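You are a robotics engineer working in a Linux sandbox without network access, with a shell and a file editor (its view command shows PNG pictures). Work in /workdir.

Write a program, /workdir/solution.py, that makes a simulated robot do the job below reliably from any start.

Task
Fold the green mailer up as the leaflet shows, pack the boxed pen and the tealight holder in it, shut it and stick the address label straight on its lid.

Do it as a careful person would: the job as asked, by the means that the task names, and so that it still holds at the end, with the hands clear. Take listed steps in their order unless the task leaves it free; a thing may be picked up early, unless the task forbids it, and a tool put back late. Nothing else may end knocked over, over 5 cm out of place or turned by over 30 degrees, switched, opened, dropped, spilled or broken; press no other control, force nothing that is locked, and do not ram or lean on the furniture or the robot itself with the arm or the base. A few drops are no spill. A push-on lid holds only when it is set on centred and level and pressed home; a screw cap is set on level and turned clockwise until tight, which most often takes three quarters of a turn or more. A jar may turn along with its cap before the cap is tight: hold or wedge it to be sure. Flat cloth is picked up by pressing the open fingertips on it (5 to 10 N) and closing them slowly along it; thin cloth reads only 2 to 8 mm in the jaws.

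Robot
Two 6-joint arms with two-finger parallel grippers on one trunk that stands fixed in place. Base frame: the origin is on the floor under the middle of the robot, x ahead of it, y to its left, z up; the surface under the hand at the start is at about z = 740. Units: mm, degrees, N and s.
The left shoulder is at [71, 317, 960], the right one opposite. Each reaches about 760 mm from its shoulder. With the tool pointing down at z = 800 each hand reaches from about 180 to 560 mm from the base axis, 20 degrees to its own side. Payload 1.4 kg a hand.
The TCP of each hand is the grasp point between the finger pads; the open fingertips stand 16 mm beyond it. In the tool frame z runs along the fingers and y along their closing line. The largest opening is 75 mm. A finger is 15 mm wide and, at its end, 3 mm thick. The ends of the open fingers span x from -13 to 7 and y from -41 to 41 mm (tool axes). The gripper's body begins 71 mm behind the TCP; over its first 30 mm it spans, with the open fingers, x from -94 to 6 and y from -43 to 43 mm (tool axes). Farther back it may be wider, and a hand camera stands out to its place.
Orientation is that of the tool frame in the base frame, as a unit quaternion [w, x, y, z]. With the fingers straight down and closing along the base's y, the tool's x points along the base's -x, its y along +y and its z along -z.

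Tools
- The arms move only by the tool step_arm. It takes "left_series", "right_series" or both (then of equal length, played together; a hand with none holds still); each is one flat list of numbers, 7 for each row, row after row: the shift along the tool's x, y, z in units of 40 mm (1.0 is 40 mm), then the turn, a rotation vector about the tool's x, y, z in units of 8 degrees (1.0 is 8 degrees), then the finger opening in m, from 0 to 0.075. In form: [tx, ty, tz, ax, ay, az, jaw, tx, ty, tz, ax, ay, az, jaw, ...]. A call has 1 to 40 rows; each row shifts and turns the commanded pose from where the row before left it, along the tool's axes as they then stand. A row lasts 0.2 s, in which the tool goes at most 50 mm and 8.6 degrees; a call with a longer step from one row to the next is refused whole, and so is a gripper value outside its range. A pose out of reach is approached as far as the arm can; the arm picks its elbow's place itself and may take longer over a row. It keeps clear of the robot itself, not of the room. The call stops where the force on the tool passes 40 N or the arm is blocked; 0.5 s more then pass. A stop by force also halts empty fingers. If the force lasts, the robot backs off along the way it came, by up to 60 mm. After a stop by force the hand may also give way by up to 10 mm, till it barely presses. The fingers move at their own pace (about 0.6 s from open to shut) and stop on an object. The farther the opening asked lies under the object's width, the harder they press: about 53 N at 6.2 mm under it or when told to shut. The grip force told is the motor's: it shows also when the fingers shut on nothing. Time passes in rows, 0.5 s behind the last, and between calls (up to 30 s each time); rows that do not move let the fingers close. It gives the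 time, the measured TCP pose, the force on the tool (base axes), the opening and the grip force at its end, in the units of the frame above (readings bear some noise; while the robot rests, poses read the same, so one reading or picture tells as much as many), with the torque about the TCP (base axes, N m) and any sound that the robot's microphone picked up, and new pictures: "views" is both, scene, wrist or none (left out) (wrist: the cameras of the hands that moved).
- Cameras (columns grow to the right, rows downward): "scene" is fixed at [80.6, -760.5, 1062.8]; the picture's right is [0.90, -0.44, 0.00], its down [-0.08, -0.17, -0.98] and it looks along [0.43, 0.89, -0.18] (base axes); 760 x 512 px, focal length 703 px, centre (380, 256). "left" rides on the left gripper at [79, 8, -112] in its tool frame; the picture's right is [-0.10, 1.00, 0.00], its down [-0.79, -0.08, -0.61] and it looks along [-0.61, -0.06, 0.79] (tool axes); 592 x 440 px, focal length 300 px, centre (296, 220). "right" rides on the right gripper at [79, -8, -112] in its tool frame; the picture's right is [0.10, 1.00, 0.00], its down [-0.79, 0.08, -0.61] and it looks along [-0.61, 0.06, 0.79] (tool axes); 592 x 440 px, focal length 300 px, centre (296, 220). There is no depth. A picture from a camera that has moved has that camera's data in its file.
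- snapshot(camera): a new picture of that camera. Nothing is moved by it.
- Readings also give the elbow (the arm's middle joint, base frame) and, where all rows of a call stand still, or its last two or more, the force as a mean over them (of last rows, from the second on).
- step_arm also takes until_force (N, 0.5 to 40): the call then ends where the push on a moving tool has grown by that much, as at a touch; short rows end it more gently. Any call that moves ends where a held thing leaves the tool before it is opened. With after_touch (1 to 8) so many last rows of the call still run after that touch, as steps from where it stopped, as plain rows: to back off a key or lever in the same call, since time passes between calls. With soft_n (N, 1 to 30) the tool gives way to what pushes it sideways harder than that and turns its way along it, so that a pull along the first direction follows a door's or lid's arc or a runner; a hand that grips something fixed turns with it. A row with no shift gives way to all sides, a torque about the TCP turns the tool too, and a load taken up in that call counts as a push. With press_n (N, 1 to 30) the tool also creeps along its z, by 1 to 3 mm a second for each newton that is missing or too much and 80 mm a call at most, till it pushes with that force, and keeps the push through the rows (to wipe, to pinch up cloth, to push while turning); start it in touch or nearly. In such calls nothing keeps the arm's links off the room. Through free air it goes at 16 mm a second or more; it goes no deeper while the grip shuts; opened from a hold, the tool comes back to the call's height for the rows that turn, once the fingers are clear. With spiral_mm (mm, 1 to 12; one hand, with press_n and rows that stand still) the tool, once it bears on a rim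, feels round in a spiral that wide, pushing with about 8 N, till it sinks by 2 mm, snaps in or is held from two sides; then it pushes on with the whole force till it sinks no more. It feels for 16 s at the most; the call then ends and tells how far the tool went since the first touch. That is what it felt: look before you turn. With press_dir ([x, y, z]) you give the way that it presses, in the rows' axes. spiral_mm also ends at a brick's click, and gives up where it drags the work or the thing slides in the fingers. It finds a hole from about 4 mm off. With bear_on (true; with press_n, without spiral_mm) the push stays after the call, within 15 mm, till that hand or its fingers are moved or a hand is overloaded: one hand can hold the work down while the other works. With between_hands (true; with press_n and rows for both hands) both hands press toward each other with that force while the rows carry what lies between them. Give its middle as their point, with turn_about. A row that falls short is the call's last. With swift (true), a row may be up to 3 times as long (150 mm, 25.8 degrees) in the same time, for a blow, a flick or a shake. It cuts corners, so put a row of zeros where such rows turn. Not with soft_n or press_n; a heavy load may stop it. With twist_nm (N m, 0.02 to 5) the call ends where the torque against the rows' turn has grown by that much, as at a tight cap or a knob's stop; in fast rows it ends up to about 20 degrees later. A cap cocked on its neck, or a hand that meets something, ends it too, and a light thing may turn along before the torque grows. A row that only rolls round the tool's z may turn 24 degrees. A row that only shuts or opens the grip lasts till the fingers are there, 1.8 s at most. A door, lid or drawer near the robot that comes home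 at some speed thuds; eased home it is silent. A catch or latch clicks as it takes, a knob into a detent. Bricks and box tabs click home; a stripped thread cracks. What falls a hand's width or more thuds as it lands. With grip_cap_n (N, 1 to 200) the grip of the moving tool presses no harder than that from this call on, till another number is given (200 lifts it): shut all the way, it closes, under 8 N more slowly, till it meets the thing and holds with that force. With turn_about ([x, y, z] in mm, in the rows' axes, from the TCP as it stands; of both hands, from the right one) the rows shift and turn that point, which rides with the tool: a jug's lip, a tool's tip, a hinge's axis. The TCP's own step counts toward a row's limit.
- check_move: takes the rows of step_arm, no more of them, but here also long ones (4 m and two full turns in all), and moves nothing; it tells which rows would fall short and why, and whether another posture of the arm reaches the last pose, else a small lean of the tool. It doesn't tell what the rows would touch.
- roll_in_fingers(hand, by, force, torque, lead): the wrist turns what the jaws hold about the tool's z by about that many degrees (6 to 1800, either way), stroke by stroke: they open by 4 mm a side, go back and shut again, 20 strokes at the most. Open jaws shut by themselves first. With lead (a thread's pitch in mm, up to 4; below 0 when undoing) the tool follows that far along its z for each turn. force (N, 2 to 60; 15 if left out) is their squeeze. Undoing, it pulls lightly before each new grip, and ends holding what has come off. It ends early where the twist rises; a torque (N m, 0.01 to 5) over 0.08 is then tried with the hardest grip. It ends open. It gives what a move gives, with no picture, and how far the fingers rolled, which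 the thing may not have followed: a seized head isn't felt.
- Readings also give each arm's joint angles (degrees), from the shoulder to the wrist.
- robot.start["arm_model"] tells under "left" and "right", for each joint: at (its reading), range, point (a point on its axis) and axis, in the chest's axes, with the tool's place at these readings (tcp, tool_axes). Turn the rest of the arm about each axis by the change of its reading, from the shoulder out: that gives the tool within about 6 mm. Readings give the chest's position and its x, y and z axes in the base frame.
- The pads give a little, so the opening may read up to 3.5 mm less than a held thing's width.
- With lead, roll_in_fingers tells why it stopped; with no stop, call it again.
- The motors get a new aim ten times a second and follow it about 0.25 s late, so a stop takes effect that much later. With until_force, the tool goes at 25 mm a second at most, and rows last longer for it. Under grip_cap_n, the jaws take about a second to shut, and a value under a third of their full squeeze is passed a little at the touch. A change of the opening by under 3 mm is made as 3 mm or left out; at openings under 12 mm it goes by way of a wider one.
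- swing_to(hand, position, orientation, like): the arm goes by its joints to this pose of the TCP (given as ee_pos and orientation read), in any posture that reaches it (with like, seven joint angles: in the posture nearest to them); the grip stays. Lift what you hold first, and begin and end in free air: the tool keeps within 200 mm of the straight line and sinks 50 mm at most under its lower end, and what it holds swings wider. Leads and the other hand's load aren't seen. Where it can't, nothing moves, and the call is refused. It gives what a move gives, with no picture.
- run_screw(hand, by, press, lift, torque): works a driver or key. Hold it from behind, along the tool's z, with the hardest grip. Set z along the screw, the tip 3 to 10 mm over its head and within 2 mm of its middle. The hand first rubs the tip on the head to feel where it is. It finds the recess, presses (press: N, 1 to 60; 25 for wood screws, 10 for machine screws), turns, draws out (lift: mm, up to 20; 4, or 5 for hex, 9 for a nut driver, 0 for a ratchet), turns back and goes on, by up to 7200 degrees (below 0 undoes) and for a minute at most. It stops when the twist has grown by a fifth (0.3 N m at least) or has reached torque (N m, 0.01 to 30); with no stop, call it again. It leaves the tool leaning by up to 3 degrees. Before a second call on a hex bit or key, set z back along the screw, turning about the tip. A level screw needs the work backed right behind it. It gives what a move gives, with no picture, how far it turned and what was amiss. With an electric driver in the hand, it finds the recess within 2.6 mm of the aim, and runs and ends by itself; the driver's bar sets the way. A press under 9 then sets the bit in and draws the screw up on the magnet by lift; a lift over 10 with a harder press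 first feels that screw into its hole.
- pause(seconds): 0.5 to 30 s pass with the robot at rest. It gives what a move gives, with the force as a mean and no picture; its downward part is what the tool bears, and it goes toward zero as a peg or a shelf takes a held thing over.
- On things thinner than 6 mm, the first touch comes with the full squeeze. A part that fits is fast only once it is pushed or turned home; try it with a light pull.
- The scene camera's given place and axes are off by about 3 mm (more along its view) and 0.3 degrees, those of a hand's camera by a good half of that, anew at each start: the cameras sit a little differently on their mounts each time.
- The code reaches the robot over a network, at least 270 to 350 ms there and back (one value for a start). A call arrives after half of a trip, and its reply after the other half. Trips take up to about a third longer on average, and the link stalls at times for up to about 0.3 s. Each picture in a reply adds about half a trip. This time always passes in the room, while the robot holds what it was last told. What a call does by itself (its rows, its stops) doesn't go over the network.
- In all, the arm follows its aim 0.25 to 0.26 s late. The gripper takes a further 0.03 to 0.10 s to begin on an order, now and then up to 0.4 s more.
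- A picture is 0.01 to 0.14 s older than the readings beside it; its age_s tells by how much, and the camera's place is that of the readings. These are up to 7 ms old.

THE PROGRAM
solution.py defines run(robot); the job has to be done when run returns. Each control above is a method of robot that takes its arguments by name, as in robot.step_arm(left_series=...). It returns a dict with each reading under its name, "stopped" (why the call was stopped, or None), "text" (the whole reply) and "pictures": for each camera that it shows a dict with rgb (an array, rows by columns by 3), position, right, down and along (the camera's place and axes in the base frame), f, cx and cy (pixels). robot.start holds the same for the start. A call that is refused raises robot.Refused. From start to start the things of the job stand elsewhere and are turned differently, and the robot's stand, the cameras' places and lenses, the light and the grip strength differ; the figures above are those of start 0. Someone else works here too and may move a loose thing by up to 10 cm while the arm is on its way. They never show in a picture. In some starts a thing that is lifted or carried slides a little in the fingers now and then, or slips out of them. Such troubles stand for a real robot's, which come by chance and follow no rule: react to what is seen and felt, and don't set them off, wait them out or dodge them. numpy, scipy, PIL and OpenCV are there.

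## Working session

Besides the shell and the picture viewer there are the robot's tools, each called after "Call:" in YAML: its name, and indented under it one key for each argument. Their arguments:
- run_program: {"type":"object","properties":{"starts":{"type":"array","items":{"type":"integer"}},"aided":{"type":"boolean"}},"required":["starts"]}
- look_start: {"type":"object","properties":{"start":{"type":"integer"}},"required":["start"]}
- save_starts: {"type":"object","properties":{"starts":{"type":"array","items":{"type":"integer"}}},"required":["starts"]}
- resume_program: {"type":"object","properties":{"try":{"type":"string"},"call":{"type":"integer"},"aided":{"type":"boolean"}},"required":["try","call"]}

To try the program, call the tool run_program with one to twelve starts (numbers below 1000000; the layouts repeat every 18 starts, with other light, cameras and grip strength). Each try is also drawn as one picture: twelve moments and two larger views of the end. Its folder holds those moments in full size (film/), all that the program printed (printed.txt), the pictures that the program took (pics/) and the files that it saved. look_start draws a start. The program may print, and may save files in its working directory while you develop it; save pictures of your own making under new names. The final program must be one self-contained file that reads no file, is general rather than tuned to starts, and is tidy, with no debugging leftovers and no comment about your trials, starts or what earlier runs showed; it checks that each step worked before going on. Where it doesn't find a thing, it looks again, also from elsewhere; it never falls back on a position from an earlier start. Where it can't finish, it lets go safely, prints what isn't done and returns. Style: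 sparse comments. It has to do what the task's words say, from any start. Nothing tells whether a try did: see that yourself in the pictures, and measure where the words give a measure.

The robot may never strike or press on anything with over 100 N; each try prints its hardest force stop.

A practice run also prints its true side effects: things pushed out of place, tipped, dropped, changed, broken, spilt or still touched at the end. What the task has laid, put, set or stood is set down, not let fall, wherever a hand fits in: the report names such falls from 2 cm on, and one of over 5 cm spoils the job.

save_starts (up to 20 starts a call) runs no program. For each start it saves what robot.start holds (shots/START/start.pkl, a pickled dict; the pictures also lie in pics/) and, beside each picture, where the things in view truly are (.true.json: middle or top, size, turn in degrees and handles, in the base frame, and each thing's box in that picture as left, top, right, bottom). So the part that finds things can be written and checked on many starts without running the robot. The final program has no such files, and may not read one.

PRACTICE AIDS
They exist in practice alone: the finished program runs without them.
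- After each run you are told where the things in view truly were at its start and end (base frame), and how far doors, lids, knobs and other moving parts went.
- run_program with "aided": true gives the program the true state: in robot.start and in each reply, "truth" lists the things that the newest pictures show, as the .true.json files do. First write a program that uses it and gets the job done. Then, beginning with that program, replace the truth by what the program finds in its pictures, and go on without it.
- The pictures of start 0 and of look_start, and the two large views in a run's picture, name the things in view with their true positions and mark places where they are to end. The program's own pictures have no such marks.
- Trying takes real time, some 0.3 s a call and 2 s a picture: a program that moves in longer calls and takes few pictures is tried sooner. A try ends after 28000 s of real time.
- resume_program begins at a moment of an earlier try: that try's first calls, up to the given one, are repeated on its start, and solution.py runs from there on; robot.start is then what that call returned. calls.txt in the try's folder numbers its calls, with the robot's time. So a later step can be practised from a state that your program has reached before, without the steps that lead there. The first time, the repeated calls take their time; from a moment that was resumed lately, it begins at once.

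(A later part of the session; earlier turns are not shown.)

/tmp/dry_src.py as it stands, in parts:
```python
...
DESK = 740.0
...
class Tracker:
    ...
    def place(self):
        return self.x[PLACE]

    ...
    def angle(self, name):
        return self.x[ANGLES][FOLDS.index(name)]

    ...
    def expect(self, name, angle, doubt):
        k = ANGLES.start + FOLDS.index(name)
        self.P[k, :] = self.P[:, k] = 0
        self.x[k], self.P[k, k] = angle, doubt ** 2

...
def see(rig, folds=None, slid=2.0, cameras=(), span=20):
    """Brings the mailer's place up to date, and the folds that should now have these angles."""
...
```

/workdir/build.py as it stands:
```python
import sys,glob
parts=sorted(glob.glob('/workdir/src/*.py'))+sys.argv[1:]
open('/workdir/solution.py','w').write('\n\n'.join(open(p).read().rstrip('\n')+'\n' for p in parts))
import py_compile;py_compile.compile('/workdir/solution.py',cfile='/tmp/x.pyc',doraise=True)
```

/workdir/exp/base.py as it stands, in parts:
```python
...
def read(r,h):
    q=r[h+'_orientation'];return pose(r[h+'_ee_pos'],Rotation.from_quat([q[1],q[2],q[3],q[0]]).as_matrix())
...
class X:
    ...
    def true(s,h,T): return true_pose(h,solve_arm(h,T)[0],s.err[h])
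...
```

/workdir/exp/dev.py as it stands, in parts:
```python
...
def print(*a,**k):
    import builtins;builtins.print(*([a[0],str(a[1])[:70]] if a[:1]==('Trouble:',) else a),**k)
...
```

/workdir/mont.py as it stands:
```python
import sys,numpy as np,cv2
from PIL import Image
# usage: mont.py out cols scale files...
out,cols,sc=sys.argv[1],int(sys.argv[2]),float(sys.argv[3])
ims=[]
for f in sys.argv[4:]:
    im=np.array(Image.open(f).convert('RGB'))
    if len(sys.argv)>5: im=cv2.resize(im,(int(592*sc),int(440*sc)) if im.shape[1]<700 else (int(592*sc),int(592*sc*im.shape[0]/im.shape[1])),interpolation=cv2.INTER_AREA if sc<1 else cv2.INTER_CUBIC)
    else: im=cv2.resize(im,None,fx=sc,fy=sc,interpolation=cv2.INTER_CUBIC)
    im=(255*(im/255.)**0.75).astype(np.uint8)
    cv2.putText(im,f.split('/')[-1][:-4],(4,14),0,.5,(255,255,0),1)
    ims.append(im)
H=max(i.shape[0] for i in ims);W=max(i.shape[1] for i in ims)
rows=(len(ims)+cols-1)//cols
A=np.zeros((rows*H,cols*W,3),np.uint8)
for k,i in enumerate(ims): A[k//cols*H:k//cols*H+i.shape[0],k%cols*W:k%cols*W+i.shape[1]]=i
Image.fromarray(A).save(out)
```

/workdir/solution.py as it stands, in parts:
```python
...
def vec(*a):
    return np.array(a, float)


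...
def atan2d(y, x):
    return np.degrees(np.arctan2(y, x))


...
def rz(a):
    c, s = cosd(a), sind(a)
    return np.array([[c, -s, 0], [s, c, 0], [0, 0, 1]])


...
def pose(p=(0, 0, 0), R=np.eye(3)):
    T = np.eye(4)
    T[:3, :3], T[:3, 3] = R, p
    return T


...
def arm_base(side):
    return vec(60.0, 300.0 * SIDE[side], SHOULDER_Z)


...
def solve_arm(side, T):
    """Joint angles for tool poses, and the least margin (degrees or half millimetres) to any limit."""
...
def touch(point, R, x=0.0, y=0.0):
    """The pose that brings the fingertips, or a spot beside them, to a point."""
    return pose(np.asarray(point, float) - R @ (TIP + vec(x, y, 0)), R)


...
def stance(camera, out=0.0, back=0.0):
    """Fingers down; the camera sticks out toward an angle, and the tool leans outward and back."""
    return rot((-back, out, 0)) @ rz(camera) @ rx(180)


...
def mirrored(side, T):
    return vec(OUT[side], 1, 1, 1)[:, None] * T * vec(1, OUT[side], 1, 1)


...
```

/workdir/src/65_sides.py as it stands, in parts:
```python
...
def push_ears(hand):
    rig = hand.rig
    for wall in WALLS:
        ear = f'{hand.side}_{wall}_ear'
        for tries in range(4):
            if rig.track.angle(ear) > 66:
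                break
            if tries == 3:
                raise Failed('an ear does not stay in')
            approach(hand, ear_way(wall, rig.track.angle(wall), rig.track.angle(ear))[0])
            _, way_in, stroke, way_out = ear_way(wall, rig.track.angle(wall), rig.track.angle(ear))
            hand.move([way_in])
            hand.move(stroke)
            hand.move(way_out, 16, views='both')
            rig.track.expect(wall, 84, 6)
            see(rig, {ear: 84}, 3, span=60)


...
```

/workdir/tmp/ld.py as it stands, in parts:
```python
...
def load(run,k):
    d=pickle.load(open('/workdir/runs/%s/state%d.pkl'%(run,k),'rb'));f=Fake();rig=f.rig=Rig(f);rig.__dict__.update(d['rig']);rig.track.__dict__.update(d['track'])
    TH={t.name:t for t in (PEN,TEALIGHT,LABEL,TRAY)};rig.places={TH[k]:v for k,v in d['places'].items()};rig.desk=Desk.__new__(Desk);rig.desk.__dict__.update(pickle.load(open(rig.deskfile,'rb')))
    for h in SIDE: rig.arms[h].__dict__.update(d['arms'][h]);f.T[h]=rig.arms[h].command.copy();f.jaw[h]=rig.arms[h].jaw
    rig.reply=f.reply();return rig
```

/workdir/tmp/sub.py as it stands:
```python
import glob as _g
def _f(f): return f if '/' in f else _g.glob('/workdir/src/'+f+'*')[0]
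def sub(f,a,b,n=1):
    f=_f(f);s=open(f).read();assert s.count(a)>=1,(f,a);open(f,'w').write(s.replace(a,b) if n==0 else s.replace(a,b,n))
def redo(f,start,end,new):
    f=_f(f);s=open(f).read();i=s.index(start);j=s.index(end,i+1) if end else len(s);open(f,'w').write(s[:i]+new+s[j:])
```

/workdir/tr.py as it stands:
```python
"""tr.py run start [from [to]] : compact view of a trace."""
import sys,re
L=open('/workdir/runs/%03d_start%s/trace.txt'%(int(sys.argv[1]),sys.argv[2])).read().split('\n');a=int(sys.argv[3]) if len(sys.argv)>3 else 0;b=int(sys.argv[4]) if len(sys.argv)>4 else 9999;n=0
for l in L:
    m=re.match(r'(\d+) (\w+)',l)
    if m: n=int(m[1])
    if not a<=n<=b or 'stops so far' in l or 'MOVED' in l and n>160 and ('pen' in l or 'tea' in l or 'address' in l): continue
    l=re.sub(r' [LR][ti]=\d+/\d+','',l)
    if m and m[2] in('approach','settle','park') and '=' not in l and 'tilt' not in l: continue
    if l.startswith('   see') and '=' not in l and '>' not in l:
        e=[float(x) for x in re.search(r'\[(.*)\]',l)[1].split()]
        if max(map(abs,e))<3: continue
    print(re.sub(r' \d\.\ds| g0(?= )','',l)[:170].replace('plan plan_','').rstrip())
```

```bash
cd /workdir && python3 - <<'E'
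exec(open('tmp/sub.py').read())
sub('65_',"""            rig.track.expect(wall, 84, 6)
            see(rig, {ear: 84}, 3, span=60)
""","""            see(rig, {ear: 84, wall: 84}, 3, span=20 - min(rig.track.angle(ear), 0))
""")
E
cat src/36_things.py src/70_pack.py; python3 tr.py 93 2 187 222
```

```text
# ---------------------------------------------------------------- the things on the desk

TRAY_TOP, FEEDER_TOP = 9.0, 75.0


def level(height):
    return pose(UP * (DESK + height))


def soft(x):
    return np.clip(x, 0, 1)


def paleness(off, light):
    """Grey, and not much darker than this."""
    red, yellow, green = np.moveaxis(off, -1, 0)
    return soft((green - yellow - light) / 0.3) * soft((-0.04 - red) / 0.06) * soft((red + 0.45) / 0.1)


def plan_view(views, images, P):
    """The images' mean at a square grid of points; steep views count most."""
    total, count = 3e-5, 1e-4
    for view, image in zip(views, images):
        px, ray = view.pixel(P), view.T[:3, 3] - P
        weight = (ray[:, 2] ** 2 / (ray * ray).sum(1)) ** 3 * sample(view.clear, px)
        total, count = total + weight * sample(image, px), count + weight
    return np.float32(total / count).reshape(int(len(P) ** 0.5), -1)


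class Thing:
    """Known by the colour of its top against a band round it; half is half its length and width, or its radius."""

    def __init__(self, name, half, height, least, likeness):
        self.name, self.half, self.height, self.least, self.likeness = name, vec(*half), height, least, likeness
        self.round = len(half) == 1

    def template(self, yaw, step):
        count = int((np.linalg.norm(self.half) + 10) / step)
        P = grid(*[step * np.arange(-count, count + 1)] * 2) @ rz(yaw)[:2, :2]
        beyond = np.linalg.norm(P, axis=1) - self.half if self.round else (np.abs(P) - self.half).max(1)
        inside = soft(0.5 - beyond / 3)
        band, rim = soft(0.5 - (beyond - 8) / 3) - inside, inside * soft(0.5 + (beyond + 8) / 3)
        return np.float32((inside / inside.sum() + rim / rim.sum()) / 2 - band / band.sum()).reshape(2 * count + 1, -1)

    def locate(self, views, wood, plane, near, reach, shown=1.0):
        """The place (x, y, yaw) of its top in a plane, and whether it is there; only this share of it need show."""
        images = [np.float32(self.likeness(tint(view.rgb) - wood[view.name])) for view in views]
        place, yaws = vec(*near[:2], 0), np.arange(-180, 0, 7.5)
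        for reach, step in ((reach, 3.0), (6, 0.75)):
            span = np.arange(-1, 1, step / (reach + self.half.max() + 24)) * (reach + self.half.max() + 24)
            P = grid(place[0] + span, place[1] + span, [0])
            plan, best = plan_view(views, images, apply(plane, P)), 0.0
            if not self.round:
                plan = cv2.morphologyEx(plan, cv2.MORPH_CLOSE, np.ones((2 * int(7 / step) + 1,) * 2))
            for yaw in [0.0] if self.round else yaws:
                score = cv2.filter2D(plan, -1, self.template(yaw, step), borderType=cv2.BORDER_CONSTANT)
                if score.max() > best:
                    best, place = score.max(), vec(*P[score.argmax(), :2], yaw)
            yaws = place[2] + np.arange(-6, 6.1, 0.5)
        return place, best > self.least * shown


PEN = Thing('boxed pen', (67.5, 20), 17, 0.38, lambda off: soft((-0.44 - off[..., 1]) / 0.16))
TEALIGHT = Thing('tealight holder', (18.5,), 20, 0.52, lambda off: (paleness(off, -0.6) - soft(off[..., 0] / 0.1 + 0.2)) / 2)
LABEL = Thing('address label', (32, 43), 0, 0.58, lambda off: paleness(off, 0))
TRAY = Thing('tray', (81, 96), 0, 0.4, lambda off: soft((-0.06 - off[..., 0]) / 0.08) * soft((off[..., 0] + 0.62) / 0.1))


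def stock(views, desk):
    """Finds the things, and enters them in the map of the desk."""
    places = {}
    for thing, foot in ((PEN, TRAY_TOP), (TEALIGHT, TRAY_TOP), (TRAY, TRAY_TOP), (LABEL, FEEDER_TOP)):
        near, reach = (places[PEN], 110) if thing is TRAY else ((450, 0), 620)
        places[thing], found = thing.locate(views, desk.wood, level(foot + thing.height), near, reach)
        if not found:
            raise Failed(f'the {thing.name} was not found')
    ahead, behind = desk.distance(moved(lying(places[LABEL]), np.array([(0, -70, 20, 0), (0, 70, 20, 0)])))
    places[LABEL][2] += 180 * (ahead < behind)
    sizes = {PEN: (68, 20, 28), TEALIGHT: (26, 26, 29), TRAY: (85, 100, TRAY_TOP), LABEL: (32, 43, FEEDER_TOP)}
    desk.furnish([(lying(places[thing]), vec(*half)) for thing, half in sizes.items()]
                 + [(lying(places[LABEL]) @ pose((0, 40, 0)), vec(60, 59, FEEDER_TOP))])
    return places
# ---------------------------------------------------------------- packing

# Width, jaw opening to take it and to leave it, where it is set down along v, and its outline as balls.
GOODS = {PEN: (40, 68, 50, 14, grid([-58, 0, 58], [0], [-4], [22])), TEALIGHT: (56, 75, 68, -22, grid([0], [0], [-4], [29]))}


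def over_box(thing, R, z, jaw=0.0, push=FREE, ahead=0.0):
    return touch((0, GOODS[thing][3] + ahead, z), R), jaw, push


def shove_way():
    return [(touch((0, v, z), stance(0, 20, back)), 0, FREE)
            for v, z, back in ((10, 45, -13), (-22, 42, -8), (-22, 12, -8), (16, 12, -15), (16, 12, -15), (7, 12, -15), (2, 112, -13))]


def pack_scenes():
    return [Scene([over_box(thing, R, z) for z in (8, 107)], **OPEN_BOX)
            for thing, R in ((PEN, stance(0, 20, -13)), (TEALIGHT, stance(-90, 0, -22)))]


def plan_grasp(rig, thing, place, foot):
    """The pose in which the left hand takes a thing, and its stance in the box."""
    if thing is PEN:
        pairs = [(rz(place[2] + turn) @ mirrored('left', pose(R=stance(camera, out, back)))[:3, :3], stance(camera, out, -13),
                  abs(back) + abs(out - 20) / 2)
                 for turn in (0, 180) for camera in (0, 180) for out in (-10, 5, 20, 32) for back in (-24, -12, 0, 12, 24)]
    else:
        pairs = [(rz(turn) @ stance(-90, 0, back), stance(-90, 0, back), abs(back + 22) / 2)
                 for turn in range(0, 360, 15) for back in (-12, -22, -34)]

    def merit(pair):
        taking, leaving, oddness = pair
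        T = np.array([touch((*place[:2], DESK + foot + z), taking) for z in (4, 70)]
                     + [rig.track.M @ mirrored('left', over_box(thing, leaving, z)[0]) for z in (8, 107)])
        balls = joined(arm_parts('left', T, 60)[2:-1])
        room = min(rig.desk.distance(balls).min(), card_distance(rig.track.frames(), balls).min())
        return -want(14, 5, solve_arm('left', T)[1].min()) - want(6, 5, room) - oddness / 30

    taking, leaving, _ = max(pairs, key=merit)
    return touch((*place[:2], DESK + foot + 4), taking), leaving


def footing(rig, place):
    """How high a thing at this place stands over the desk."""
    if (np.abs(apply(inv(lying(rig.places[TRAY])), (*place[:2], DESK))[:2]) < (85, 100)).all():
        return TRAY_TOP
    return CARD if in_box(rig, place) else 0.0


def in_box(rig, place):
    return (np.abs(apply(inv(rig.track.M), (*place[:2], DESK))[:2]) < (90, 56)).all()


def spot(rig, thing, views, reach):
    """Looks for a thing round its last place; tells whether it is seen."""
    place = rig.places[thing]
    for reach in (reach, 15):
        place, found = thing.locate(views, rig.desk.wood, level(footing(rig, place) + thing.height), place, reach)
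    if found:
        rig.places[thing] = place
    return found


def seek(rig, thing):
    """Looks all over the left arm's part of the desk."""
    views = []
    for x, y, lean, spin in OVERVIEWS:
        rig.travel('left', natural('left', vec(x, y, 1010), lean, spin), 75, views='both')
        views += rig.views()
        if spot(rig, thing, views, 500):
            return
    raise Failed(f'the {thing.name} was not found')


def take(rig, thing):
    """Picks a thing up with the left hand; gives the stance in which to set it down, or none if it lies in the box."""
    width, wide, _, _, outline = GOODS[thing]
    for _ in range(7):
        planned = rig.places[thing]
        first, R = plan_grasp(rig, thing, planned, footing(rig, planned))

        def over(height):
            x, y, turn = rig.places[thing] - planned * UP
            return lying((x, y, (turn + 90) % 180 - 90), DESK + height) @ inv(lying(planned * vec(1, 1, 0))) @ first

        rig.travel('left', over(110 if in_box(rig, planned) else 70), wide, views='wrist')
        if not spot(rig, thing, rig.views(), 130):
            seek(rig, thing)
            continue
        if in_box(rig, rig.places[thing]):
            return None
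        if np.linalg.norm((rig.places[thing] - planned)[:2]) > 15:
            continue
        before = rig.places[thing]
        rig.move('left', [(over(26), wide, FREE)], views='wrist')
        if spot(rig, thing, rig.views(), 130) and np.linalg.norm((rig.places[thing] - before)[:2]) < 7:
            rig.settle('left')
            rig.move('left', [(over(0), wide, FREE)], 6)
            rig.grip('left', 0, 6, grip_cap_n=22)
            if abs(rig.gap('left') - width) < 6:
                rig.taken_at = over(0)
                rig.arms['left'].load = [moved(inv(over(0)) @ lying(rig.places[thing], first[2, 3]), outline)]
                rig.move('left', [(over(110), 0, FREE)], 20, watch=True)
                return R
            rig.grip('left', wide, grip_cap_n=200)
        rig.let_go('left', wide, up=45)
    raise Failed(f'the {thing.name} could not be picked up')


def put_back(rig):
    """Returns what the left hand still holds to where it was taken."""
    if rig.arms['left'].load and rig.gap('left') > 20:
        rig.move('left', [(shifted(rig.aim('left'), UP * max(DESK + 125 - rig.aim('left')[2, 3], 0)), 0, FREE)])
        rig.travel('left', shifted(rig.taken_at, UP * 60), pace=0.6)
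        rig.move('left', [(rig.taken_at, 0, -2 * UP)], 6)
        rig.grip('left', 75, grip_cap_n=200)
    rig.arms['left'].load = []


def set_down(hand, thing, R):
    rig, (width, _, loose, _, _) = hand.rig, GOODS[thing]
    hand.check_hold(thing.name, width - 6)
    approach(hand, over_box(thing, R, 107), pace=0.6, watch=True)
    hand.move([over_box(thing, R, 34)], watch=True)
    rig.settle('left')
    hand.check_hold(thing.name, width - 6)
    for ahead in (0, -5, 5):
        hand.move([over_box(thing, R, z, 0, -down * UP, ahead) for z, down in ((30, 0), (10, 0), (8, 3))], 5)
        if apply(rig.tool('left'), TIP)[2] < DESK + 13:
            break
    rig.arms['left'].load, rig.arms['left'].push = [], FREE
    rig.grip('left', loose, grip_cap_n=200)
    rig.places[thing] = vec(*apply(rig.track.M, (0, GOODS[thing][3], 0))[:2], rig.track.place[2])
    hand.move([over_box(thing, R, 45 if thing is PEN else 112, loose, FREE, ahead)], views=None if thing is PEN else 'both')


def pack(rig, thing):
    hand = Hand(rig, 'left')
    rig.park('right')
    R = take(rig, thing)
    if R is not None:
        set_down(hand, thing, R)
    if thing is PEN:
        hand.move(shove_way()[:3])
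        hand.move(shove_way()[3:], 8, views='both')
    see(rig, slid=3, cameras=('left',))
    if not spot(rig, thing, [view for view in rig.views() if view.name == 'left'], 70) or not in_box(rig, rig.places[thing]):
        raise Failed(f'the {thing.name} is not in the box')
187 let_go:1015 R e 6,-7,-14 F 0,-1,-1 g31 dM -2,-2,2
== fold the second side wall done: call 187 t 622
   plan plan:1426 left 7.3 407,47,-88 way 1
   see approach:1317 err [0.6 1.1 0.3] L>-5,10,0
189 take_hold:1401 R e -1,-3,-3 F -3,3,0 g35 dM -1,-1,0
190 take_hold:1402 R e 0,-2,-3 F 1,-1,1 g9 dM -2,2,0
191 carry:1415 R e 0,-2,-3 F 0,0,0 g9 dM -28,-115,-8
192 arrange:1438 R e 1,-2,-3 F 0,1,0 g35 dM -2,-2,0
193 arrange:1439 R e 1,0,-2 F 1,0,0 g35 dM -2,-2,0
195 take:1877 L e -1,-1,-3 F 1,-2,1 g68 dM -2,0,0
196 take:1886 L e -1,-1,-3 F -1,0,1 g68 dM -2,0,0
200 take:1889 L e -1,1,9 F -1,-2,3 g68 dM -2,0,0
201 take:1890 L e 0,8,13 F 1,0,3 dM -2,0,0
202 take:1896 L e -1,7,10 F -1,0,2 g68 dM -2,0,0
203 let_go:1015 L e 1,0,1 F -3,5,-2 g68 dM -2,0,0
204 take:1877 L e 2,1,0 F 0,-4,-3 g68 dM -2,0,0
205 take:1877 L e 1,0,0 F 1,-3,-1 g68 dM -2,0,0
206 take:1886 L e 0,0,0 F 0,2,0 g68 dM -2,0,0
207 take:1889 L e 0,0,9 F 0,0,5 g68 dM -2,0,0
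208 take:1890 L e -1,6,12 F 0,-1,4 dM -2,0,0
209 take:1896 L e -2,10,10 F 0,0,2 g68 dM -2,0,0
210 let_go:1015 L e 0,0,-2 F 0,1,-1 g68 dM -2,0,0
211 take:1877 L e 0,-1,-2 F 1,1,0 g68 dM -2,0,0
212 take:1877 L e 1,0,0 F 1,-12,1 g68 dM -2,0,0
213 take:1886 L e 0,-1,0 F 1,-1,0 g68 dM -2,0,0
214 let_go:1015 L e 0,0,-2 F 1,-2,-1 g68 dM -2,0,0
215 take:1877 L e 0,-1,-1 F -1,-3,-1 g68 dM -2,0,0
216 take:1886 L e 0,0,0 F -1,5,0 g68 dM -2,0,0
217 let_go:1015 L e 0,0,-2 F -1,2,-2 g68 dM -2,0,0
218 take:1877 L e 0,0,-1 F 0,-1,0 g68 dM -2,0,0
219 take:1886 L e -1,0,0 F 1,3,1 g68 dM -2,0,0
220 let_go:1015 L e -1,0,-2 F -1,1,-2 g68 dM -2,0,0
TROUBLE @220 the boxed pen could not be picked up pack_pen:2226 pack:1931 take:1898
221 let_go:1015 L e 1,0,-2 F -1,12,-1 g75 dM -2,0,0
```

```bash
cd /workdir && ls runs/093_start2/pics | grep png | awk -F_ '$1>=194 && $1<=208' | tr '\n' ' '; grep -n MOVED runs/093_start2/trace.txt; python3 - <<'E'
import json
for t in json.load(open('/workdir/shots/2/pics/000_scene.true.json')) if True else []:
    if isinstance(t,dict) and 'mailer' not in t.get('name',''): print({k:v for k,v in t.items() if k!='box'})
E
rm -f /tmp/m.png; python3 mont.py /tmp/m.png 3 0.8 runs/093_start2/pics/{195,196,204,205,206,211}_left.png
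```

```text
203_right.png 203_scene.png 205_right.png 205_scene.png 207_right.png 207_scene.png 208_right.png 208_scene.png Traceback (most recent call last):
  File "/workdir/mont.py", line 7, in <module>
    im=np.array(Image.open(f).convert('RGB'))
                ~~~~~~~~~~^^^
    fp = builtins.open(filename, "rb")
FileNotFoundError: [Errno 2] No such file or directory: 'runs/093_start2/pics/195_left.png'
```

View /tmp/m.png

```text
The path /tmp/m.png does not exist. Please provide a valid path.
```

```bash
cd /workdir && ls runs/093_start2/pics | grep png | tr '\n' ' ' | cut -c1-2500; cat runs/093_start2/printed.txt | tail -5; ls shots/2 shots/2/pics
```

```text
000_left.png 000_right.png 000_scene.png 004_left.png 005_left.png 007_left.png 009_left.png 010_left.png 012_left.png 013_left.png 015_left.png 016_left.png 018_left.png 019_left.png 021_left.png 022_right.png 024_right.png 026_right.png 027_right.png 029_right.png 030_right.png 032_right.png 033_right.png 035_right.png 036_right.png 038_right.png 039_scene.png 040_left.png 040_scene.png 041_right.png 041_scene.png 045_left.png 045_right.png 045_scene.png 047_left.png 047_scene.png 048_right.png 048_scene.png 051_left.png 051_right.png 051_scene.png 053_left.png 053_scene.png 054_right.png 054_scene.png 057_left.png 057_right.png 057_scene.png 059_left.png 059_scene.png 060_right.png 060_scene.png 063_left.png 063_right.png 063_scene.png 065_left.png 065_scene.png 066_right.png 066_scene.png 069_left.png 069_right.png 069_scene.png 071_left.png 071_scene.png 072_right.png 072_scene.png 075_left.png 075_right.png 075_scene.png 076_right.png 076_scene.png 078_left.png 078_right.png 078_scene.png 081_left.png 081_right.png 081_scene.png 082_left.png 082_right.png 082_scene.png 094_left.png 094_scene.png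 095_left.png 095_scene.png 096_left.png 096_scene.png 097_right.png 097_scene.png 099_left.png 099_right.png 099_scene.png 102_left.png 102_right.png 102_scene.png 103_left.png 103_right.png 103_scene.png 116_scene.png 117_right.png 118_right.png 118_scene.png 132_left.png 132_scene.png 134_scene.png 135_right.png 136_left.png 136_scene.png 138_left.png 138_scene.png 139_left.png 139_scene.png 141_left.png 141_scene.png 143_right.png 143_scene.png 145_right.png 145_scene.png 146_right.png 146_scene.png 147_left.png 147_right.png 147_scene.png 150_left.png 150_right.png 150_scene.png 151_left.png 151_right.png 151_scene.png 154_left.png 154_right.png 154_scene.png 157_left.png 157_right.png 157_scene.png 160_right.png 160_scene.png 170_left.png 170_scene.png 174_left.png 174_scene.png 176_left.png 176_scene.png 177_left.png 177_scene.png 179_left.png 179_right.png 179_scene.png 182_left.png 182_right.png 182_scene.png 183_left.png 183_right.png 183_scene.png 186_left.png 186_right.png 186_scene.png 187_left.png 187_right.png 187_scene.png 190_left.png 190_scene.png 203_right.png 203_scene.png 205_right.png 205_scene.png 207_right.png 207_scene.png 208_right.png 208_scene.png 210_right.png 210_scene.png 212_left.png 213_left.png 221_left.png 222_left.png 224_left.png 229_left.png 230_left.png 231_left.png 233_left.png 234_left.png 236_left.png 237_left.png 242_
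Trouble: the boxed pen could not be picked up
Trouble: the boxed pen could not be picked up
Trouble: the boxed pen could not be picked up
ERROR in pack the pen @297 Failed() 
calls 26 81 118 155 187
shots/2:
pics
start.pkl

shots/2/pics:
000_left.json
000_left.png
000_left.true.json
000_right.json
000_right.png
000_right.true.json
000_scene.json
000_scene.png
000_scene.true.json
```

```bash
cd /workdir && rm -f /tmp/m.png; python3 mont.py /tmp/m.png 3 0.8 runs/093_start2/pics/{212,213,221,222,224,229}_left.png; python3 - <<'E'
import json
d=json.load(open('/workdir/shots/2/pics/000_scene.true.json'))
d=d if isinstance(d,list) else d.get('things',d)
for t in d:
    if 'mailer' not in t.get('name',''): print({k:v for k,v in t.items() if k!='box'})
E
```

```text
{'name': 'boxed pen', 'centre': [605.0, 439.0, 758.0], 'size': [135.0, 40.0, 19.0], 'yaw': -80.0, 'tilt': 0, 'foot_top_z': [749.0, 768.0]}
{'name': 'tealight holder', 'centre': [518.0, 407.0, 759.0], 'size': [56.0, 56.0, 20.0], 'yaw': -82.0, 'tilt': 0, 'foot_top_z': [749.0, 769.0]}
{'name': 'address label', 'centre': [456.0, -284.0, 815.0], 'size': [64.0, 86.0, 0.0], 'yaw': -97.0, 'tilt': 0, 'foot_top_z': [814.0, 816.0]}
{'name': 'label feeder', 'centre': [496.0, -289.0, 777.0], 'size': [120.0, 118.0, 75.0], 'yaw': -97.0, 'tilt': 0, 'foot_top_z': [740.0, 815.0]}
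```

View /tmp/m.png

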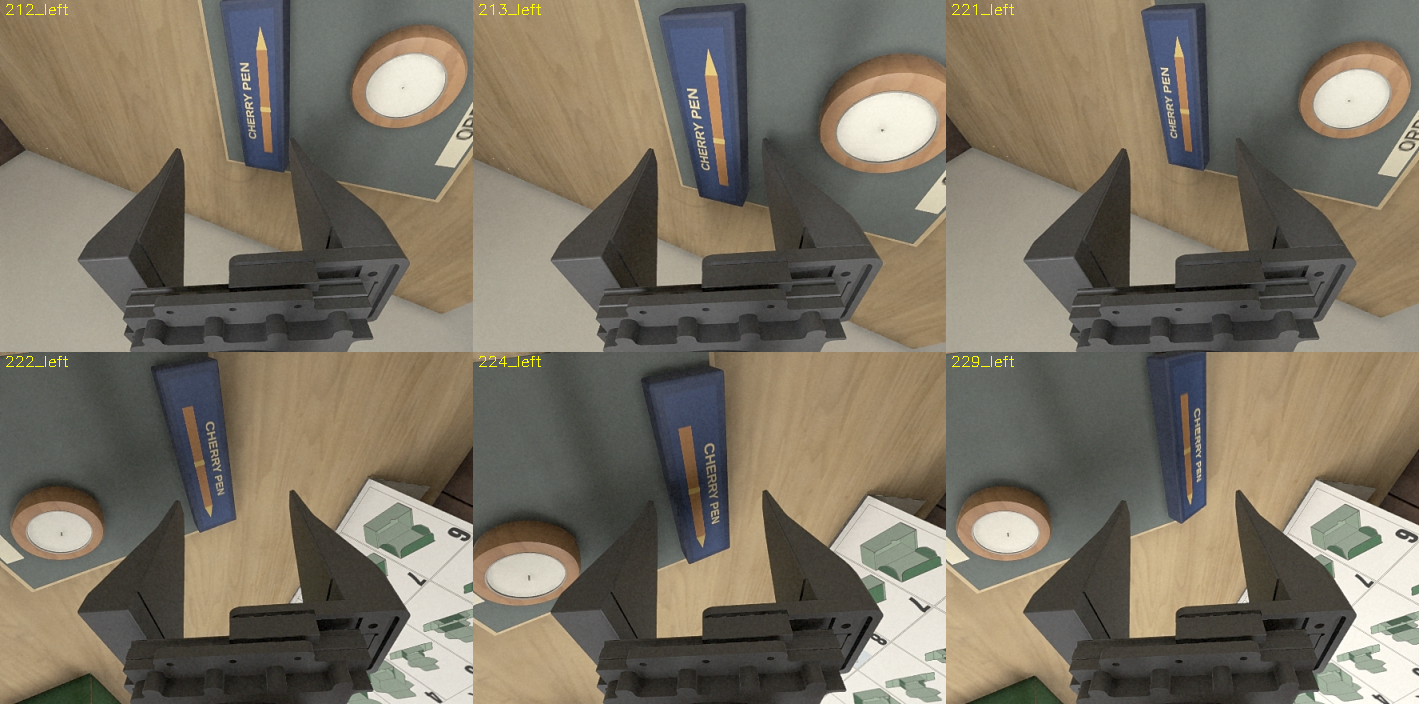

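```bash
cd /workdir && python3 build.py exp/dev.py && cat > /tmp/t7.py <<'E'
import json,sys
src=open('/workdir/solution.py').read().split('import pickle,os,time')[0];exec(src)
for s in range(18):
    T={}
    for c in ('scene','left','right'):
        d=json.load(open('/workdir/shots/%d/pics/000_%s.true.json'%(s,c)));d=d if isinstance(d,list) else d.get('things',d)
        T.update({t['name']:t for t in d})
    if 'boxed pen' not in T: print(s,'no pen');continue
    p=T['boxed pen'];c=vec(*p['centre']);yaw=p['yaw'];o=[]
    for most in (0,8,14):
        best=max((min(solve_arm('left',touch((*c[:2],753+z),rz(yaw+turn)@mirrored('left',pose(R=stance(cam,out,back)))[:3,:3]))[1] for z in (0,30)),out,back) for turn in (0,180) for cam in (0,180) for out in (-10,5,20,32) for back in (-most,0,most))
        o.append('%d(%d,%d)'%best)
    t=T.get('tealight holder');w=c-arm_base('left')
    print(s,c[:2],'r %.0f'%np.hypot(*w[:2]),'axis to radial %.0f'%abs((yaw-atan2d(w[1],w[0])+90)%180-90),*o,'tea r %.0f'%np.hypot(*(vec(*t['centre'])-arm_base('left'))[:2]) if t else '')
E
python3 /tmp/t7.py
```

```text
0 [478. 519.] r 472 axis to radial 0 68(32,0) 68(32,-8) 69(32,-14) tea r 498
1 [269. 392.] r 228 axis to radial 30 46(-10,0) 46(5,8) 46(-10,0) tea r 298
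2 [605. 439.] r 562 axis to radial 86 -18(5,0) 0(20,8) 13(32,14) tea r 470
3 [456. 402.] r 409 axis to radial 72 43(20,0) 50(5,-8) 54(5,14) tea r 330
4 [326. 496.] r 330 axis to radial 72 50(5,0) 54(5,8) 55(20,14) tea r 254
5 [404. 397.] r 357 axis to radial 19 56(-10,0) 60(-10,-8) 59(20,-14) tea r 323
6 [396. 350.] r 340 axis to radial 10 58(-10,0) 58(-10,0) 58(-10,0) tea r 380
7 [473. 287.] r 413 axis to radial 44 60(32,0) 62(20,-8) 63(-10,14) tea r 470
8 [238. 454.] r 235 axis to radial 1 48(5,0) 48(5,-8) 48(5,14) tea r 267
9 [621. 412.] r 572 axis to radial 38 15(32,0) 26(32,8) 34(32,14) tea r 506
10 [465. 404.] r 418 axis to radial 20 64(20,0) 65(20,-8) 64(20,0) tea r 412
11 [536. 209.] r 485 axis to radial 46 52(32,0) 66(32,8) 67(32,14) tea r 411
12 [489. 251.] r 432 axis to radial 21 62(20,0) 67(20,8) 67(20,14) tea r 393
13 [499. 196.] r 451 axis to radial 79 36(20,0) 44(5,-8) 48(-10,14) tea r 359
14 [437. 371.] r 384 axis to radial 23 59(20,0) 62(20,8) 61(-10,14) tea r 375
15 [515. 401.] r 466 axis to radial 83 30(-10,0) 40(5,-8) 43(-10,14) tea r 374
16 [517. 512.] r 504 axis to radial 57 35(32,0) 51(32,-8) 63(32,-14) tea r 442
17 [514. 362.] r 458 axis to radial 7 64(32,0) 65(32,8) 67(32,14) tea r 461
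```

```bash
cd /workdir && python3 - <<'E'
exec(open('tmp/sub.py').read())
sub('70_',"for back in (-24, -12, 0, 12, 24)]","for back in (-14, -7, 0, 7, 14)]")
sub('70_',"    return touch((*place[:2], DESK + foot + 4), taking), leaving","    return touch((*place[:2], DESK + foot + 4 + 16 * abs(taking[2, 1])), taking), leaving")
E
python3 build.py exp/dev.py && cat dry.py | head -70 && cat src/80_label.py
```

```text
"""dry.py starts... : runs the stages on a perfect, blind robot with saved desk maps (reach / clearance check)."""
import sys,pickle,os,time,traceback
sys.path.insert(0,'/workdir')
src='\n\n'.join(open('/workdir/src/'+f).read() for f in sorted(os.listdir('/workdir/src')) if f.endswith('.py'));open('/tmp/dry_src.py','w').write(src)
exec(compile(src,'/tmp/dry_src.py','exec'))
np.set_printoptions(precision=0,suppress=True,linewidth=200)
NAMES=('f+','f-','body','wrist','boom','cam','motor','link','link2','fore','upper')
class Fake:
    Refused=RuntimeError
    def __init__(s):
        s.T={h:PARK[h].copy() for h in SIDE};s.jaw={h:75. for h in SIDE};s.t=0;s.start=s.reply();s.n=0;s.clear()
    def clear(s): s.low=(99,'');s.thing=(99,'');s.arms=(99,'');s.card=(99,'')
    def reply(s):
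        r=dict(t=round(s.t,1),stopped=None,text='click' if any(f.name=='latch' for f in traceback.extract_stack()) else '',pictures={})
        for h in SIDE:
            q=Rotation.from_matrix(s.T[h][:3,:3]).as_quat()
            r.update({h+'_ee_pos':list(s.T[h][:3,3].round(1)),h+'_orientation':[q[3],*q[:3]],h+'_finger_gap':s.jaw[h],h+'_wrist_force':[0,0,0],h+'_grasp_force':0})
        return r
    def step_arm(s,**k):
        st=[f for f in traceback.extract_stack() if f.filename=='/tmp/dry_src.py' and f.name not in('play','move','travel','grip','settle')];st=[f for f in st if f.name!='approach'];w='%s:%d'%(st[-1].name,st[-1].lineno)
        A={h:np.reshape(k[h+'_series'],(-1,7)) for h in SIDE if h+'_series' in k};n=len(list(A.values())[0]);s.n+=1
        for i in range(n):
            for h in A:
                r=A[h][i]
                if np.linalg.norm(r[:3])*40>50 or np.linalg.norm(r[3:6])*8>8.6: print('ROW TOO LONG',w,r*100)
                s.T[h]=s.T[h]@pose(r[:3]*40,rot(r[3:6]*8));s.jaw[h]=r[6]*1000;s.low=min(s.low,(solve_arm(h,s.T[h])[1],h[0]+w))
            if i%2==0 or i==n-1:
                P={h:arm_parts(h,true_pose(h,s.rig.arms[h].joints,np.zeros(24)) if i==n-1 else s.T[h],s.jaw[h]) for h in SIDE}
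                for h in A:
                    for j in range(2,10):
                        s.thing=min(s.thing,(s.rig.desk.distance(P[h][j]).min(),h[0]+NAMES[j]+' '+w+str(P[h][j][s.rig.desk.distance(P[h][j]).argmin(),:3])+'row%d/%d'%(i,n)))
                g=between(joined(P['left'][2:]),joined(P['right'][2:]))
                if g<min(s.arms[0],30): s.arms=min((between(a,b),NAMES[i+2]+'-'+NAMES[j+2]+' '+w) for i,a in enumerate(P['left'][2:]) for j,b in enumerate(P['right'][2:]))
        s.t+=.2*n+1;return s.reply()
    def snapshot(s,**k): return s.reply()
def see(rig,folds=None,*a,**k):
    for n,v in (folds or {}).items(): rig.track.expect(n,v,2)
spot=lambda *a:True;in_hand=lambda rig,g:g;Hand.check_hold=lambda *a:None;Rig.views=lambda s:[];Rig.snap=lambda s,*a:[];Rig.settle=lambda *a:None
_gap=Rig.gap
def gap(s,h):
    f=sys._getframe(1);return f.f_locals['width'] if f.f_code.co_name=='take' else 7 if f.f_code.co_name=='hem' else _gap(s,h)
Rig.gap=gap
LABEL.locate=lambda v,w,p,near,r:(near.copy(),True)
_bp=best_place;LOG=[]
def why(rig,side,scenes,origin,place,thr=2.5):
    return ' '.join('%s%d=%.0f'%(t.__name__[0],k,c) for k,sc in enumerate(scenes) for t in (Scene.reach,Scene.footing,Scene.things,Scene.arms) for c in [np.sum(t(sc,rig,side,lying((origin+sc.share*(place-origin))[None])))] if c>thr)
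def best_place(rig,side,scenes,ways=([],),origin=None,**kw):
    c,p,k=_bp(rig,side,scenes,ways,origin,**kw);o=rig.track.place if origin is None else origin;LOG.append('%s%.0f%s%s%s'%(side[0].upper(),c,p if off_by(p,o) else '[stay]','w%d '%k*(len(ways)>1),why(rig,side,list(scenes)+ways[k]*bool(off_by(p,o)),o,p)));return c,p,k
def world(s):
    d,t,th,pl=pickle.load(open('/workdir/tmp/desk%d.pkl'%s,'rb'));f=Fake();rig=f.rig=Rig(f);rig.track.x[PLACE]=t['x'][PLACE];rig.desk=Desk.__new__(Desk);rig.desk.__dict__.update(d)
    rig.places={k:pl[k.name] for k in (PEN,TEALIGHT,LABEL,TRAY)};return f,rig
if __name__=='__main__':
  V='-v' in sys.argv
  for s in [int(a) for a in sys.argv[1:] if a[0]!='-']:
    f,rig=world(s);print('start',s,rig.track.place,'edge',rig.desk.edge);t0=time.time()
    FROM=[a[2:] for a in sys.argv if a[:2]=='--']
    if FROM:
        rig.track.x[PLACE]=max(400,rig.desk.edge+90),40,-85
        for n,v in SHUT_BOX.items(): rig.track.expect(n,v,2)
    for name,fn in STEPS[1:] if not FROM else STEPS[int(FROM[0]):]:
        f.clear();err=''
        try: fn(rig)
        except Failed as e: err='FAILED %s '%e+' '.join('%s:%d'%(x.name,x.lineno) for x in traceback.extract_tb(sys.exc_info()[2])[1:4])
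        o=['%s %.0f %s'%(k,*v) for k,v,lim in (('ik',f.low,9),('thing',f.thing,6),('arms',f.arms,24)) if v[0]<lim]
        if o or err or V: print('  ',name.split(' the ')[-1],rig.track.place,*o,err,*(['\n        ',*LOG] if V else []))
        LOG.clear()
        if err: break
    print('   calls',f.n,'t %.0f'%f.t,'cpu %.0f'%(time.time()-t0))
# ---------------------------------------------------------------- the label
# Label frame: u to the right of its text, v to the top. A grasp is (u, v) of the fingertips and their heading, left of v.

LABEL_SPOT = pose((19, 0, 69.5))
LOOKOUT = touch((24, 20, 190), stance(-55, 16, -4)), 0, FREE
LAYING, DROOP = 32, 8


def heading(angle):
    return vec(-sind(angle), cosd(angle), 0)


def slanting(angle, slope):
    z, x = heading(angle) * cosd(slope) - UP * sind(slope), heading(angle + 90)
    return np.c_[x, np.cross(z, x), z]


def laying(grasp, z, ahead=0.5, jaw=0.0):
    """The label's far corner touches first and stays, while the hand sinks."""
    tips, way = vec(*grasp[:2], 0), heading(grasp[2])
    length = vec(32, 43, 0) @ np.abs(way) - tips @ way
    ahead += length - np.sqrt(length ** 2 - min(z, length * sind(LAYING + DROOP)) ** 2)
    return LABEL_SPOT @ touch(tips + z * UP + ahead * way, slanting(grasp[2], LAYING)), jaw, FREE


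def pinning(grasp):
    """Two stops at which the left hand holds the label down."""
    points = ramp(grasp[2], [(15, -5, 32, 0, 14), (70, -17, 28, -13, 8), (115, -23, -28, -21, -8)])
    return [(touch(apply(LABEL_SPOT, (u, v, 0)) * vec(-1, 1, 1), stance(-55, 14, -6)), 0, FREE) for u, v in (points[:2], points[2:])]


def dab(T):
    return [(shifted(T, UP * z), 0, -down * UP) for z, down in ((12, 0), (6, 0), (3, 0), (1, 3), (1, 6), (3, 1), (12, 0))]


def corner_grasp(angle, slope, depth):
    """The deeper the lower finger dips beside the feeder, the farther from it it has to stay."""
    return vec(31, -29.5 - 0.82 * depth, angle) + depth * heading(angle)


def feeder_way(rig, slant):
    """The lower finger goes under the label's free corner and lifts it: hover, way in, pinch, way up."""
    (angle, slope, depth), R = slant, slanting(*slant[:2])
    F, pinched = lying(rig.places[LABEL], DESK + FEEDER_TOP), corner_grasp(*slant) * vec(1, 1, 0)
    under = pinched + depth * (R[:, 2] - heading(angle))
    wide, before = (depth * sind(slope) + 9) / cosd(slope), under - 22 * heading(min(angle, 90))
    points = [before + UP * 45, before, under] + [pinched + ahead * heading(angle) + z * UP for ahead, z in ((0, 3), (3, 15), (8, 38), (10, 93))]
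    return [(F @ touch(point, R, 0, -jaw / 2), jaw, FREE) for point, jaw in zip(points, [wide] * 3 + [0] * 4)]


def plan_label(rig, berth=0.0):
    """The heading, slope and depth at which the right hand best takes the label and lays it on the lid."""
    def cost(slant):
        T, grasp = np.array([stop[0] for stop in feeder_way(rig, slant)])[[0, 1, 2, 6]], corner_grasp(*slant)
        joints, margins = zip(*(joints_for('right', P, rig.track.error('right')) for P in T))
        read = arm_parts('right', np.array([chain('right', q)[0] for q in joints]), 35)
        balls = joined(read[:-1])
        body = min((block_distance(PLINTH, balls[..., :3]) - balls[..., 3]).min(), own_gap(read).min())
        room = rig.desk.distance(joined(arm_parts('right', T, 35)[2:-1])).min()
        at_box = Scene([laying(grasp + (0, 0, off), *at) for off in (-9, 9) for at in ((75,), (7, -40))], [LOOKOUT], **SHUT_BOX)
        return (want(12, 5, min(margins)) + want(12 + berth, 5, body) + want(5, 5, room) + at_box.cramped(rig, 'right')
                + want(100, 7, 185 - slant[0]) / 4 + np.abs(slant - (55, 45, 15)) @ (1 / 50, 1 / 10, 1 / 3))

    return min(grid(np.arange(22.5, 106, 7.5), [45, 50, 56, 62], [15, 9]), key=cost)


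def on_feeder(rig, reach):
    before = rig.places[LABEL]
    place, found = LABEL.locate(rig.views(), rig.desk.wood, level(FEEDER_TOP), before, reach)
    if found:
        rig.places[LABEL] = vec(*place[:2], before[2] + (place[2] - before[2] + 90) % 180 - 90)
    return found


def take_label(rig):
    """Pinches the label's free corner and peels it off the feeder."""
    berth = 0
    for _ in range(7):
        before, slant = rig.places[LABEL], plan_label(rig, berth)
        rig.travel('right', *feeder_way(rig, slant)[0][:2], views='both')
        if not on_feeder(rig, 130):
            rig.travel('right', natural('right', vec(*np.maximum(before[:2], (330, -500)), 980), 5), 75, views='both')
            on_feeder(rig, 200)
        elif np.linalg.norm(rig.places[LABEL] - before) < 12:
            way = feeder_way(rig, slant)
            try:
                rig.move('right', way[1:2])
                rig.settle('right')
                rig.move('right', way[2:3], 5)
            except FellShort:
                berth += 6
                rig.move('right', way[1::-1])
                continue
            rig.slant = slant
            rig.move('right', way[3:4] * 3 + way[4:], 4, views='wrist')
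            if not on_feeder(rig, 30):
                rig.arms['right'].load = [grid([-50, 0], [0], [30, 60], [22])]
                return
            rig.slant = None
    raise Failed('the label could not be taken from its feeder')


def return_label(rig):
    """Lays a label that is still in the hand back on its feeder."""
    way = feeder_way(rig, rig.slant)
    rig.travel('right', way[-1][0], 0, pace=0.6)
    rig.slant, rig.arms['right'].load = None, []
    rig.move('right', way[::-1], 5)


def in_hand(rig, grasp):
    """Measures how the label lies between the fingers."""
    T = rig.tool('right') @ pose(TIP)
    across, ahead = -T[:3, 0], cosd(DROOP) * T[:3, 2] - sind(DROOP) * T[:3, 1] * np.sign(T[2, 1])
    plane = pose(T[:3, 3], np.c_[across, ahead, np.cross(across, ahead)])
    place, found = LABEL.locate([view for view in rig.snap('left') if view.name == 'left'], rig.desk.wood, plane,
                                rz(-grasp[2]) @ -vec(*grasp[:2], 0), 30, 0.6)
    if not found:
        raise Failed('the label is not seen in the hand')
    angle = grasp[2] + (90 - place[2] - grasp[2]) % 180 - 90
    return vec(*(rz(angle) @ -vec(*place[:2], 0))[:2], angle)


def stick_label(rig):
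    right, left = Hand(rig, 'right'), Hand(rig, 'left')
    if rig.slant is None:
        rig.park('left')
        take_label(rig)
    grasp = corner_grasp(*rig.slant)
    right.travel(laying(grasp, 75), pace=0.6)
    approach(left, LOOKOUT)
    for _ in range(2):
        right.move([laying(grasp, 65)])
        rig.settle('right')
        grasp = in_hand(rig, grasp)
    right.move([laying(grasp, 60)])
    rig.settle('right')
    rig.slant, rig.arms['right'].load = None, []
    right.move([laying(grasp, z) for z in (50, 45, 38, 32, 26, 20, 14, 8)], 5)
    first, second = pinning(grasp)
    left.travel(raised(first, 35, 0))
    left.move(dab(first[0]) + dab(second[0])[:-2], 8)
    right.move([raised(laying(grasp, 7, ahead), 5, 14) for ahead in (0.5, 0.5, 0.5, -8, -16, -28, -40)], 4)
    left.move([second, raised(second, 35, 0)])
    rig.park('right')


def on_the_lid(rig):
    """The label's place on the lid, if it is there."""
    approach(Hand(rig, 'left'), raised(LOOKOUT, -20, 60))
    return LABEL.locate([view for view in rig.views() if view.name == 'left'], rig.desk.wood,
                        rig.track.M @ LABEL_SPOT, (0, 0), 50)


def label(rig):
    place, found = on_the_lid(rig) if rig.slant is None and rig.labelling else (None, False)
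    if not found:
        rig.labelling = True
        stick_label(rig)
        place, found = on_the_lid(rig)
    if not found:
        raise Failed('the label is not on the lid')
    askew = (place[2] + 90) % 180 - 90
    points = apply(rig.track.M @ LABEL_SPOT @ lying((*place[:2], askew), 0), grid([-23, 0, 23], [35, 12, -12, -35], [0]))
    rig.travel('left', natural('left', points[0] + UP * 30, 14), 0)
    for row in points.reshape(3, 4, 3):
        rig.move('left', [stop for point in row for stop in dab(natural('left', point, 14))], 10)
    rig.move('left', [(natural('left', points[5] + UP * 120, 14), 0, FREE)], 25)
    if abs(askew) > 6:
        print(f'Not done well: the label is {abs(askew):.0f} degrees askew')
```

```bash
cd /workdir && python3 - <<'E'
s=open('dry.py').read()
s=s.replace("LABEL.locate=lambda v,w,p,near,r:(near.copy(),True)","LABEL.locate=lambda v,w,p,near,r:(np.zeros(3),True);on_feeder=lambda rig,reach:reach>50")
open('dry.py','w').write(s)
E
(python3 dry.py 3 6 > /tmp/d1.txt 2>&1 &) ; python3 dry.py 2 9 2>&1 | cut -c1-260; sleep 5; cat /tmp/d1.txt | cut -c1-260
```

```text
start 2 [482. 130. -61.] edge 324.0
   back wall [447. 114. -55.] ik 5 ltake_ear:1586 
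   front wall [413. 113. -75.] ik 3 ltake_ear:1572 thing 0 rlink2 turn_wall:1610[ 452. -183.  843.]row6/10 
   first side wall [400.  67. -85.] ik 4 rtake_hold:1428 thing 3 rlink2 roll_side:1765[ 464. -179.  839.]row0/4 
   second side wall [420. 146. -82.] ik 4 rpush_ears:1749 thing -1 rbody roll_side:1760[ 458. -210.  826.]row0/5 
   pen [414.  47. -88.] ik 5 ltake:1939 
   calls 204 t 580 cpu 78
Traceback (most recent call last):
  File "/workdir/dry.py", line 55, in <module>
    f,rig=world(s);print('start',s,rig.track.place,'edge',rig.desk.edge);t0=time.time()
          ~~~~~^^^
  File "/workdir/dry.py", line 50, in world
    d,t,th,pl=pickle.load(open('/workdir/tmp/desk%d.pkl'%s,'rb'));f=Fake();rig=f.rig=Rig(f);rig.track.x[PLACE]=t['x'][PLACE];rig.desk=Desk.__new__(Desk);rig.desk.__dict__.update(d)
                          ~~~~^^^^^^^^^^^^^^^^^^^^^^^^^^^^^^^^^^
FileNotFoundError: [Errno 2] No such file or directory: '/workdir/tmp/desk9.pkl'
Traceback (most recent call last):
  File "/workdir/dry.py", line 55, in <module>
    f,rig=world(s);print('start',s,rig.track.place,'edge',rig.desk.edge);t0=time.time()
          ~~~~~^^^
  File "/workdir/dry.py", line 50, in world
    d,t,th,pl=pickle.load(open('/workdir/tmp/desk%d.pkl'%s,'rb'));f=Fake();rig=f.rig=Rig(f);rig.track.x[PLACE]=t['x'][PLACE];rig.desk=Desk.__new__(Desk);rig.desk.__dict__.update(d)
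                          ~~~~^^^^^^^^^^^^^^^^^^^^^^^^^^^^^^^^^^
FileNotFoundError: [Errno 2] No such file or directory: '/workdir/tmp/desk3.pkl'
```

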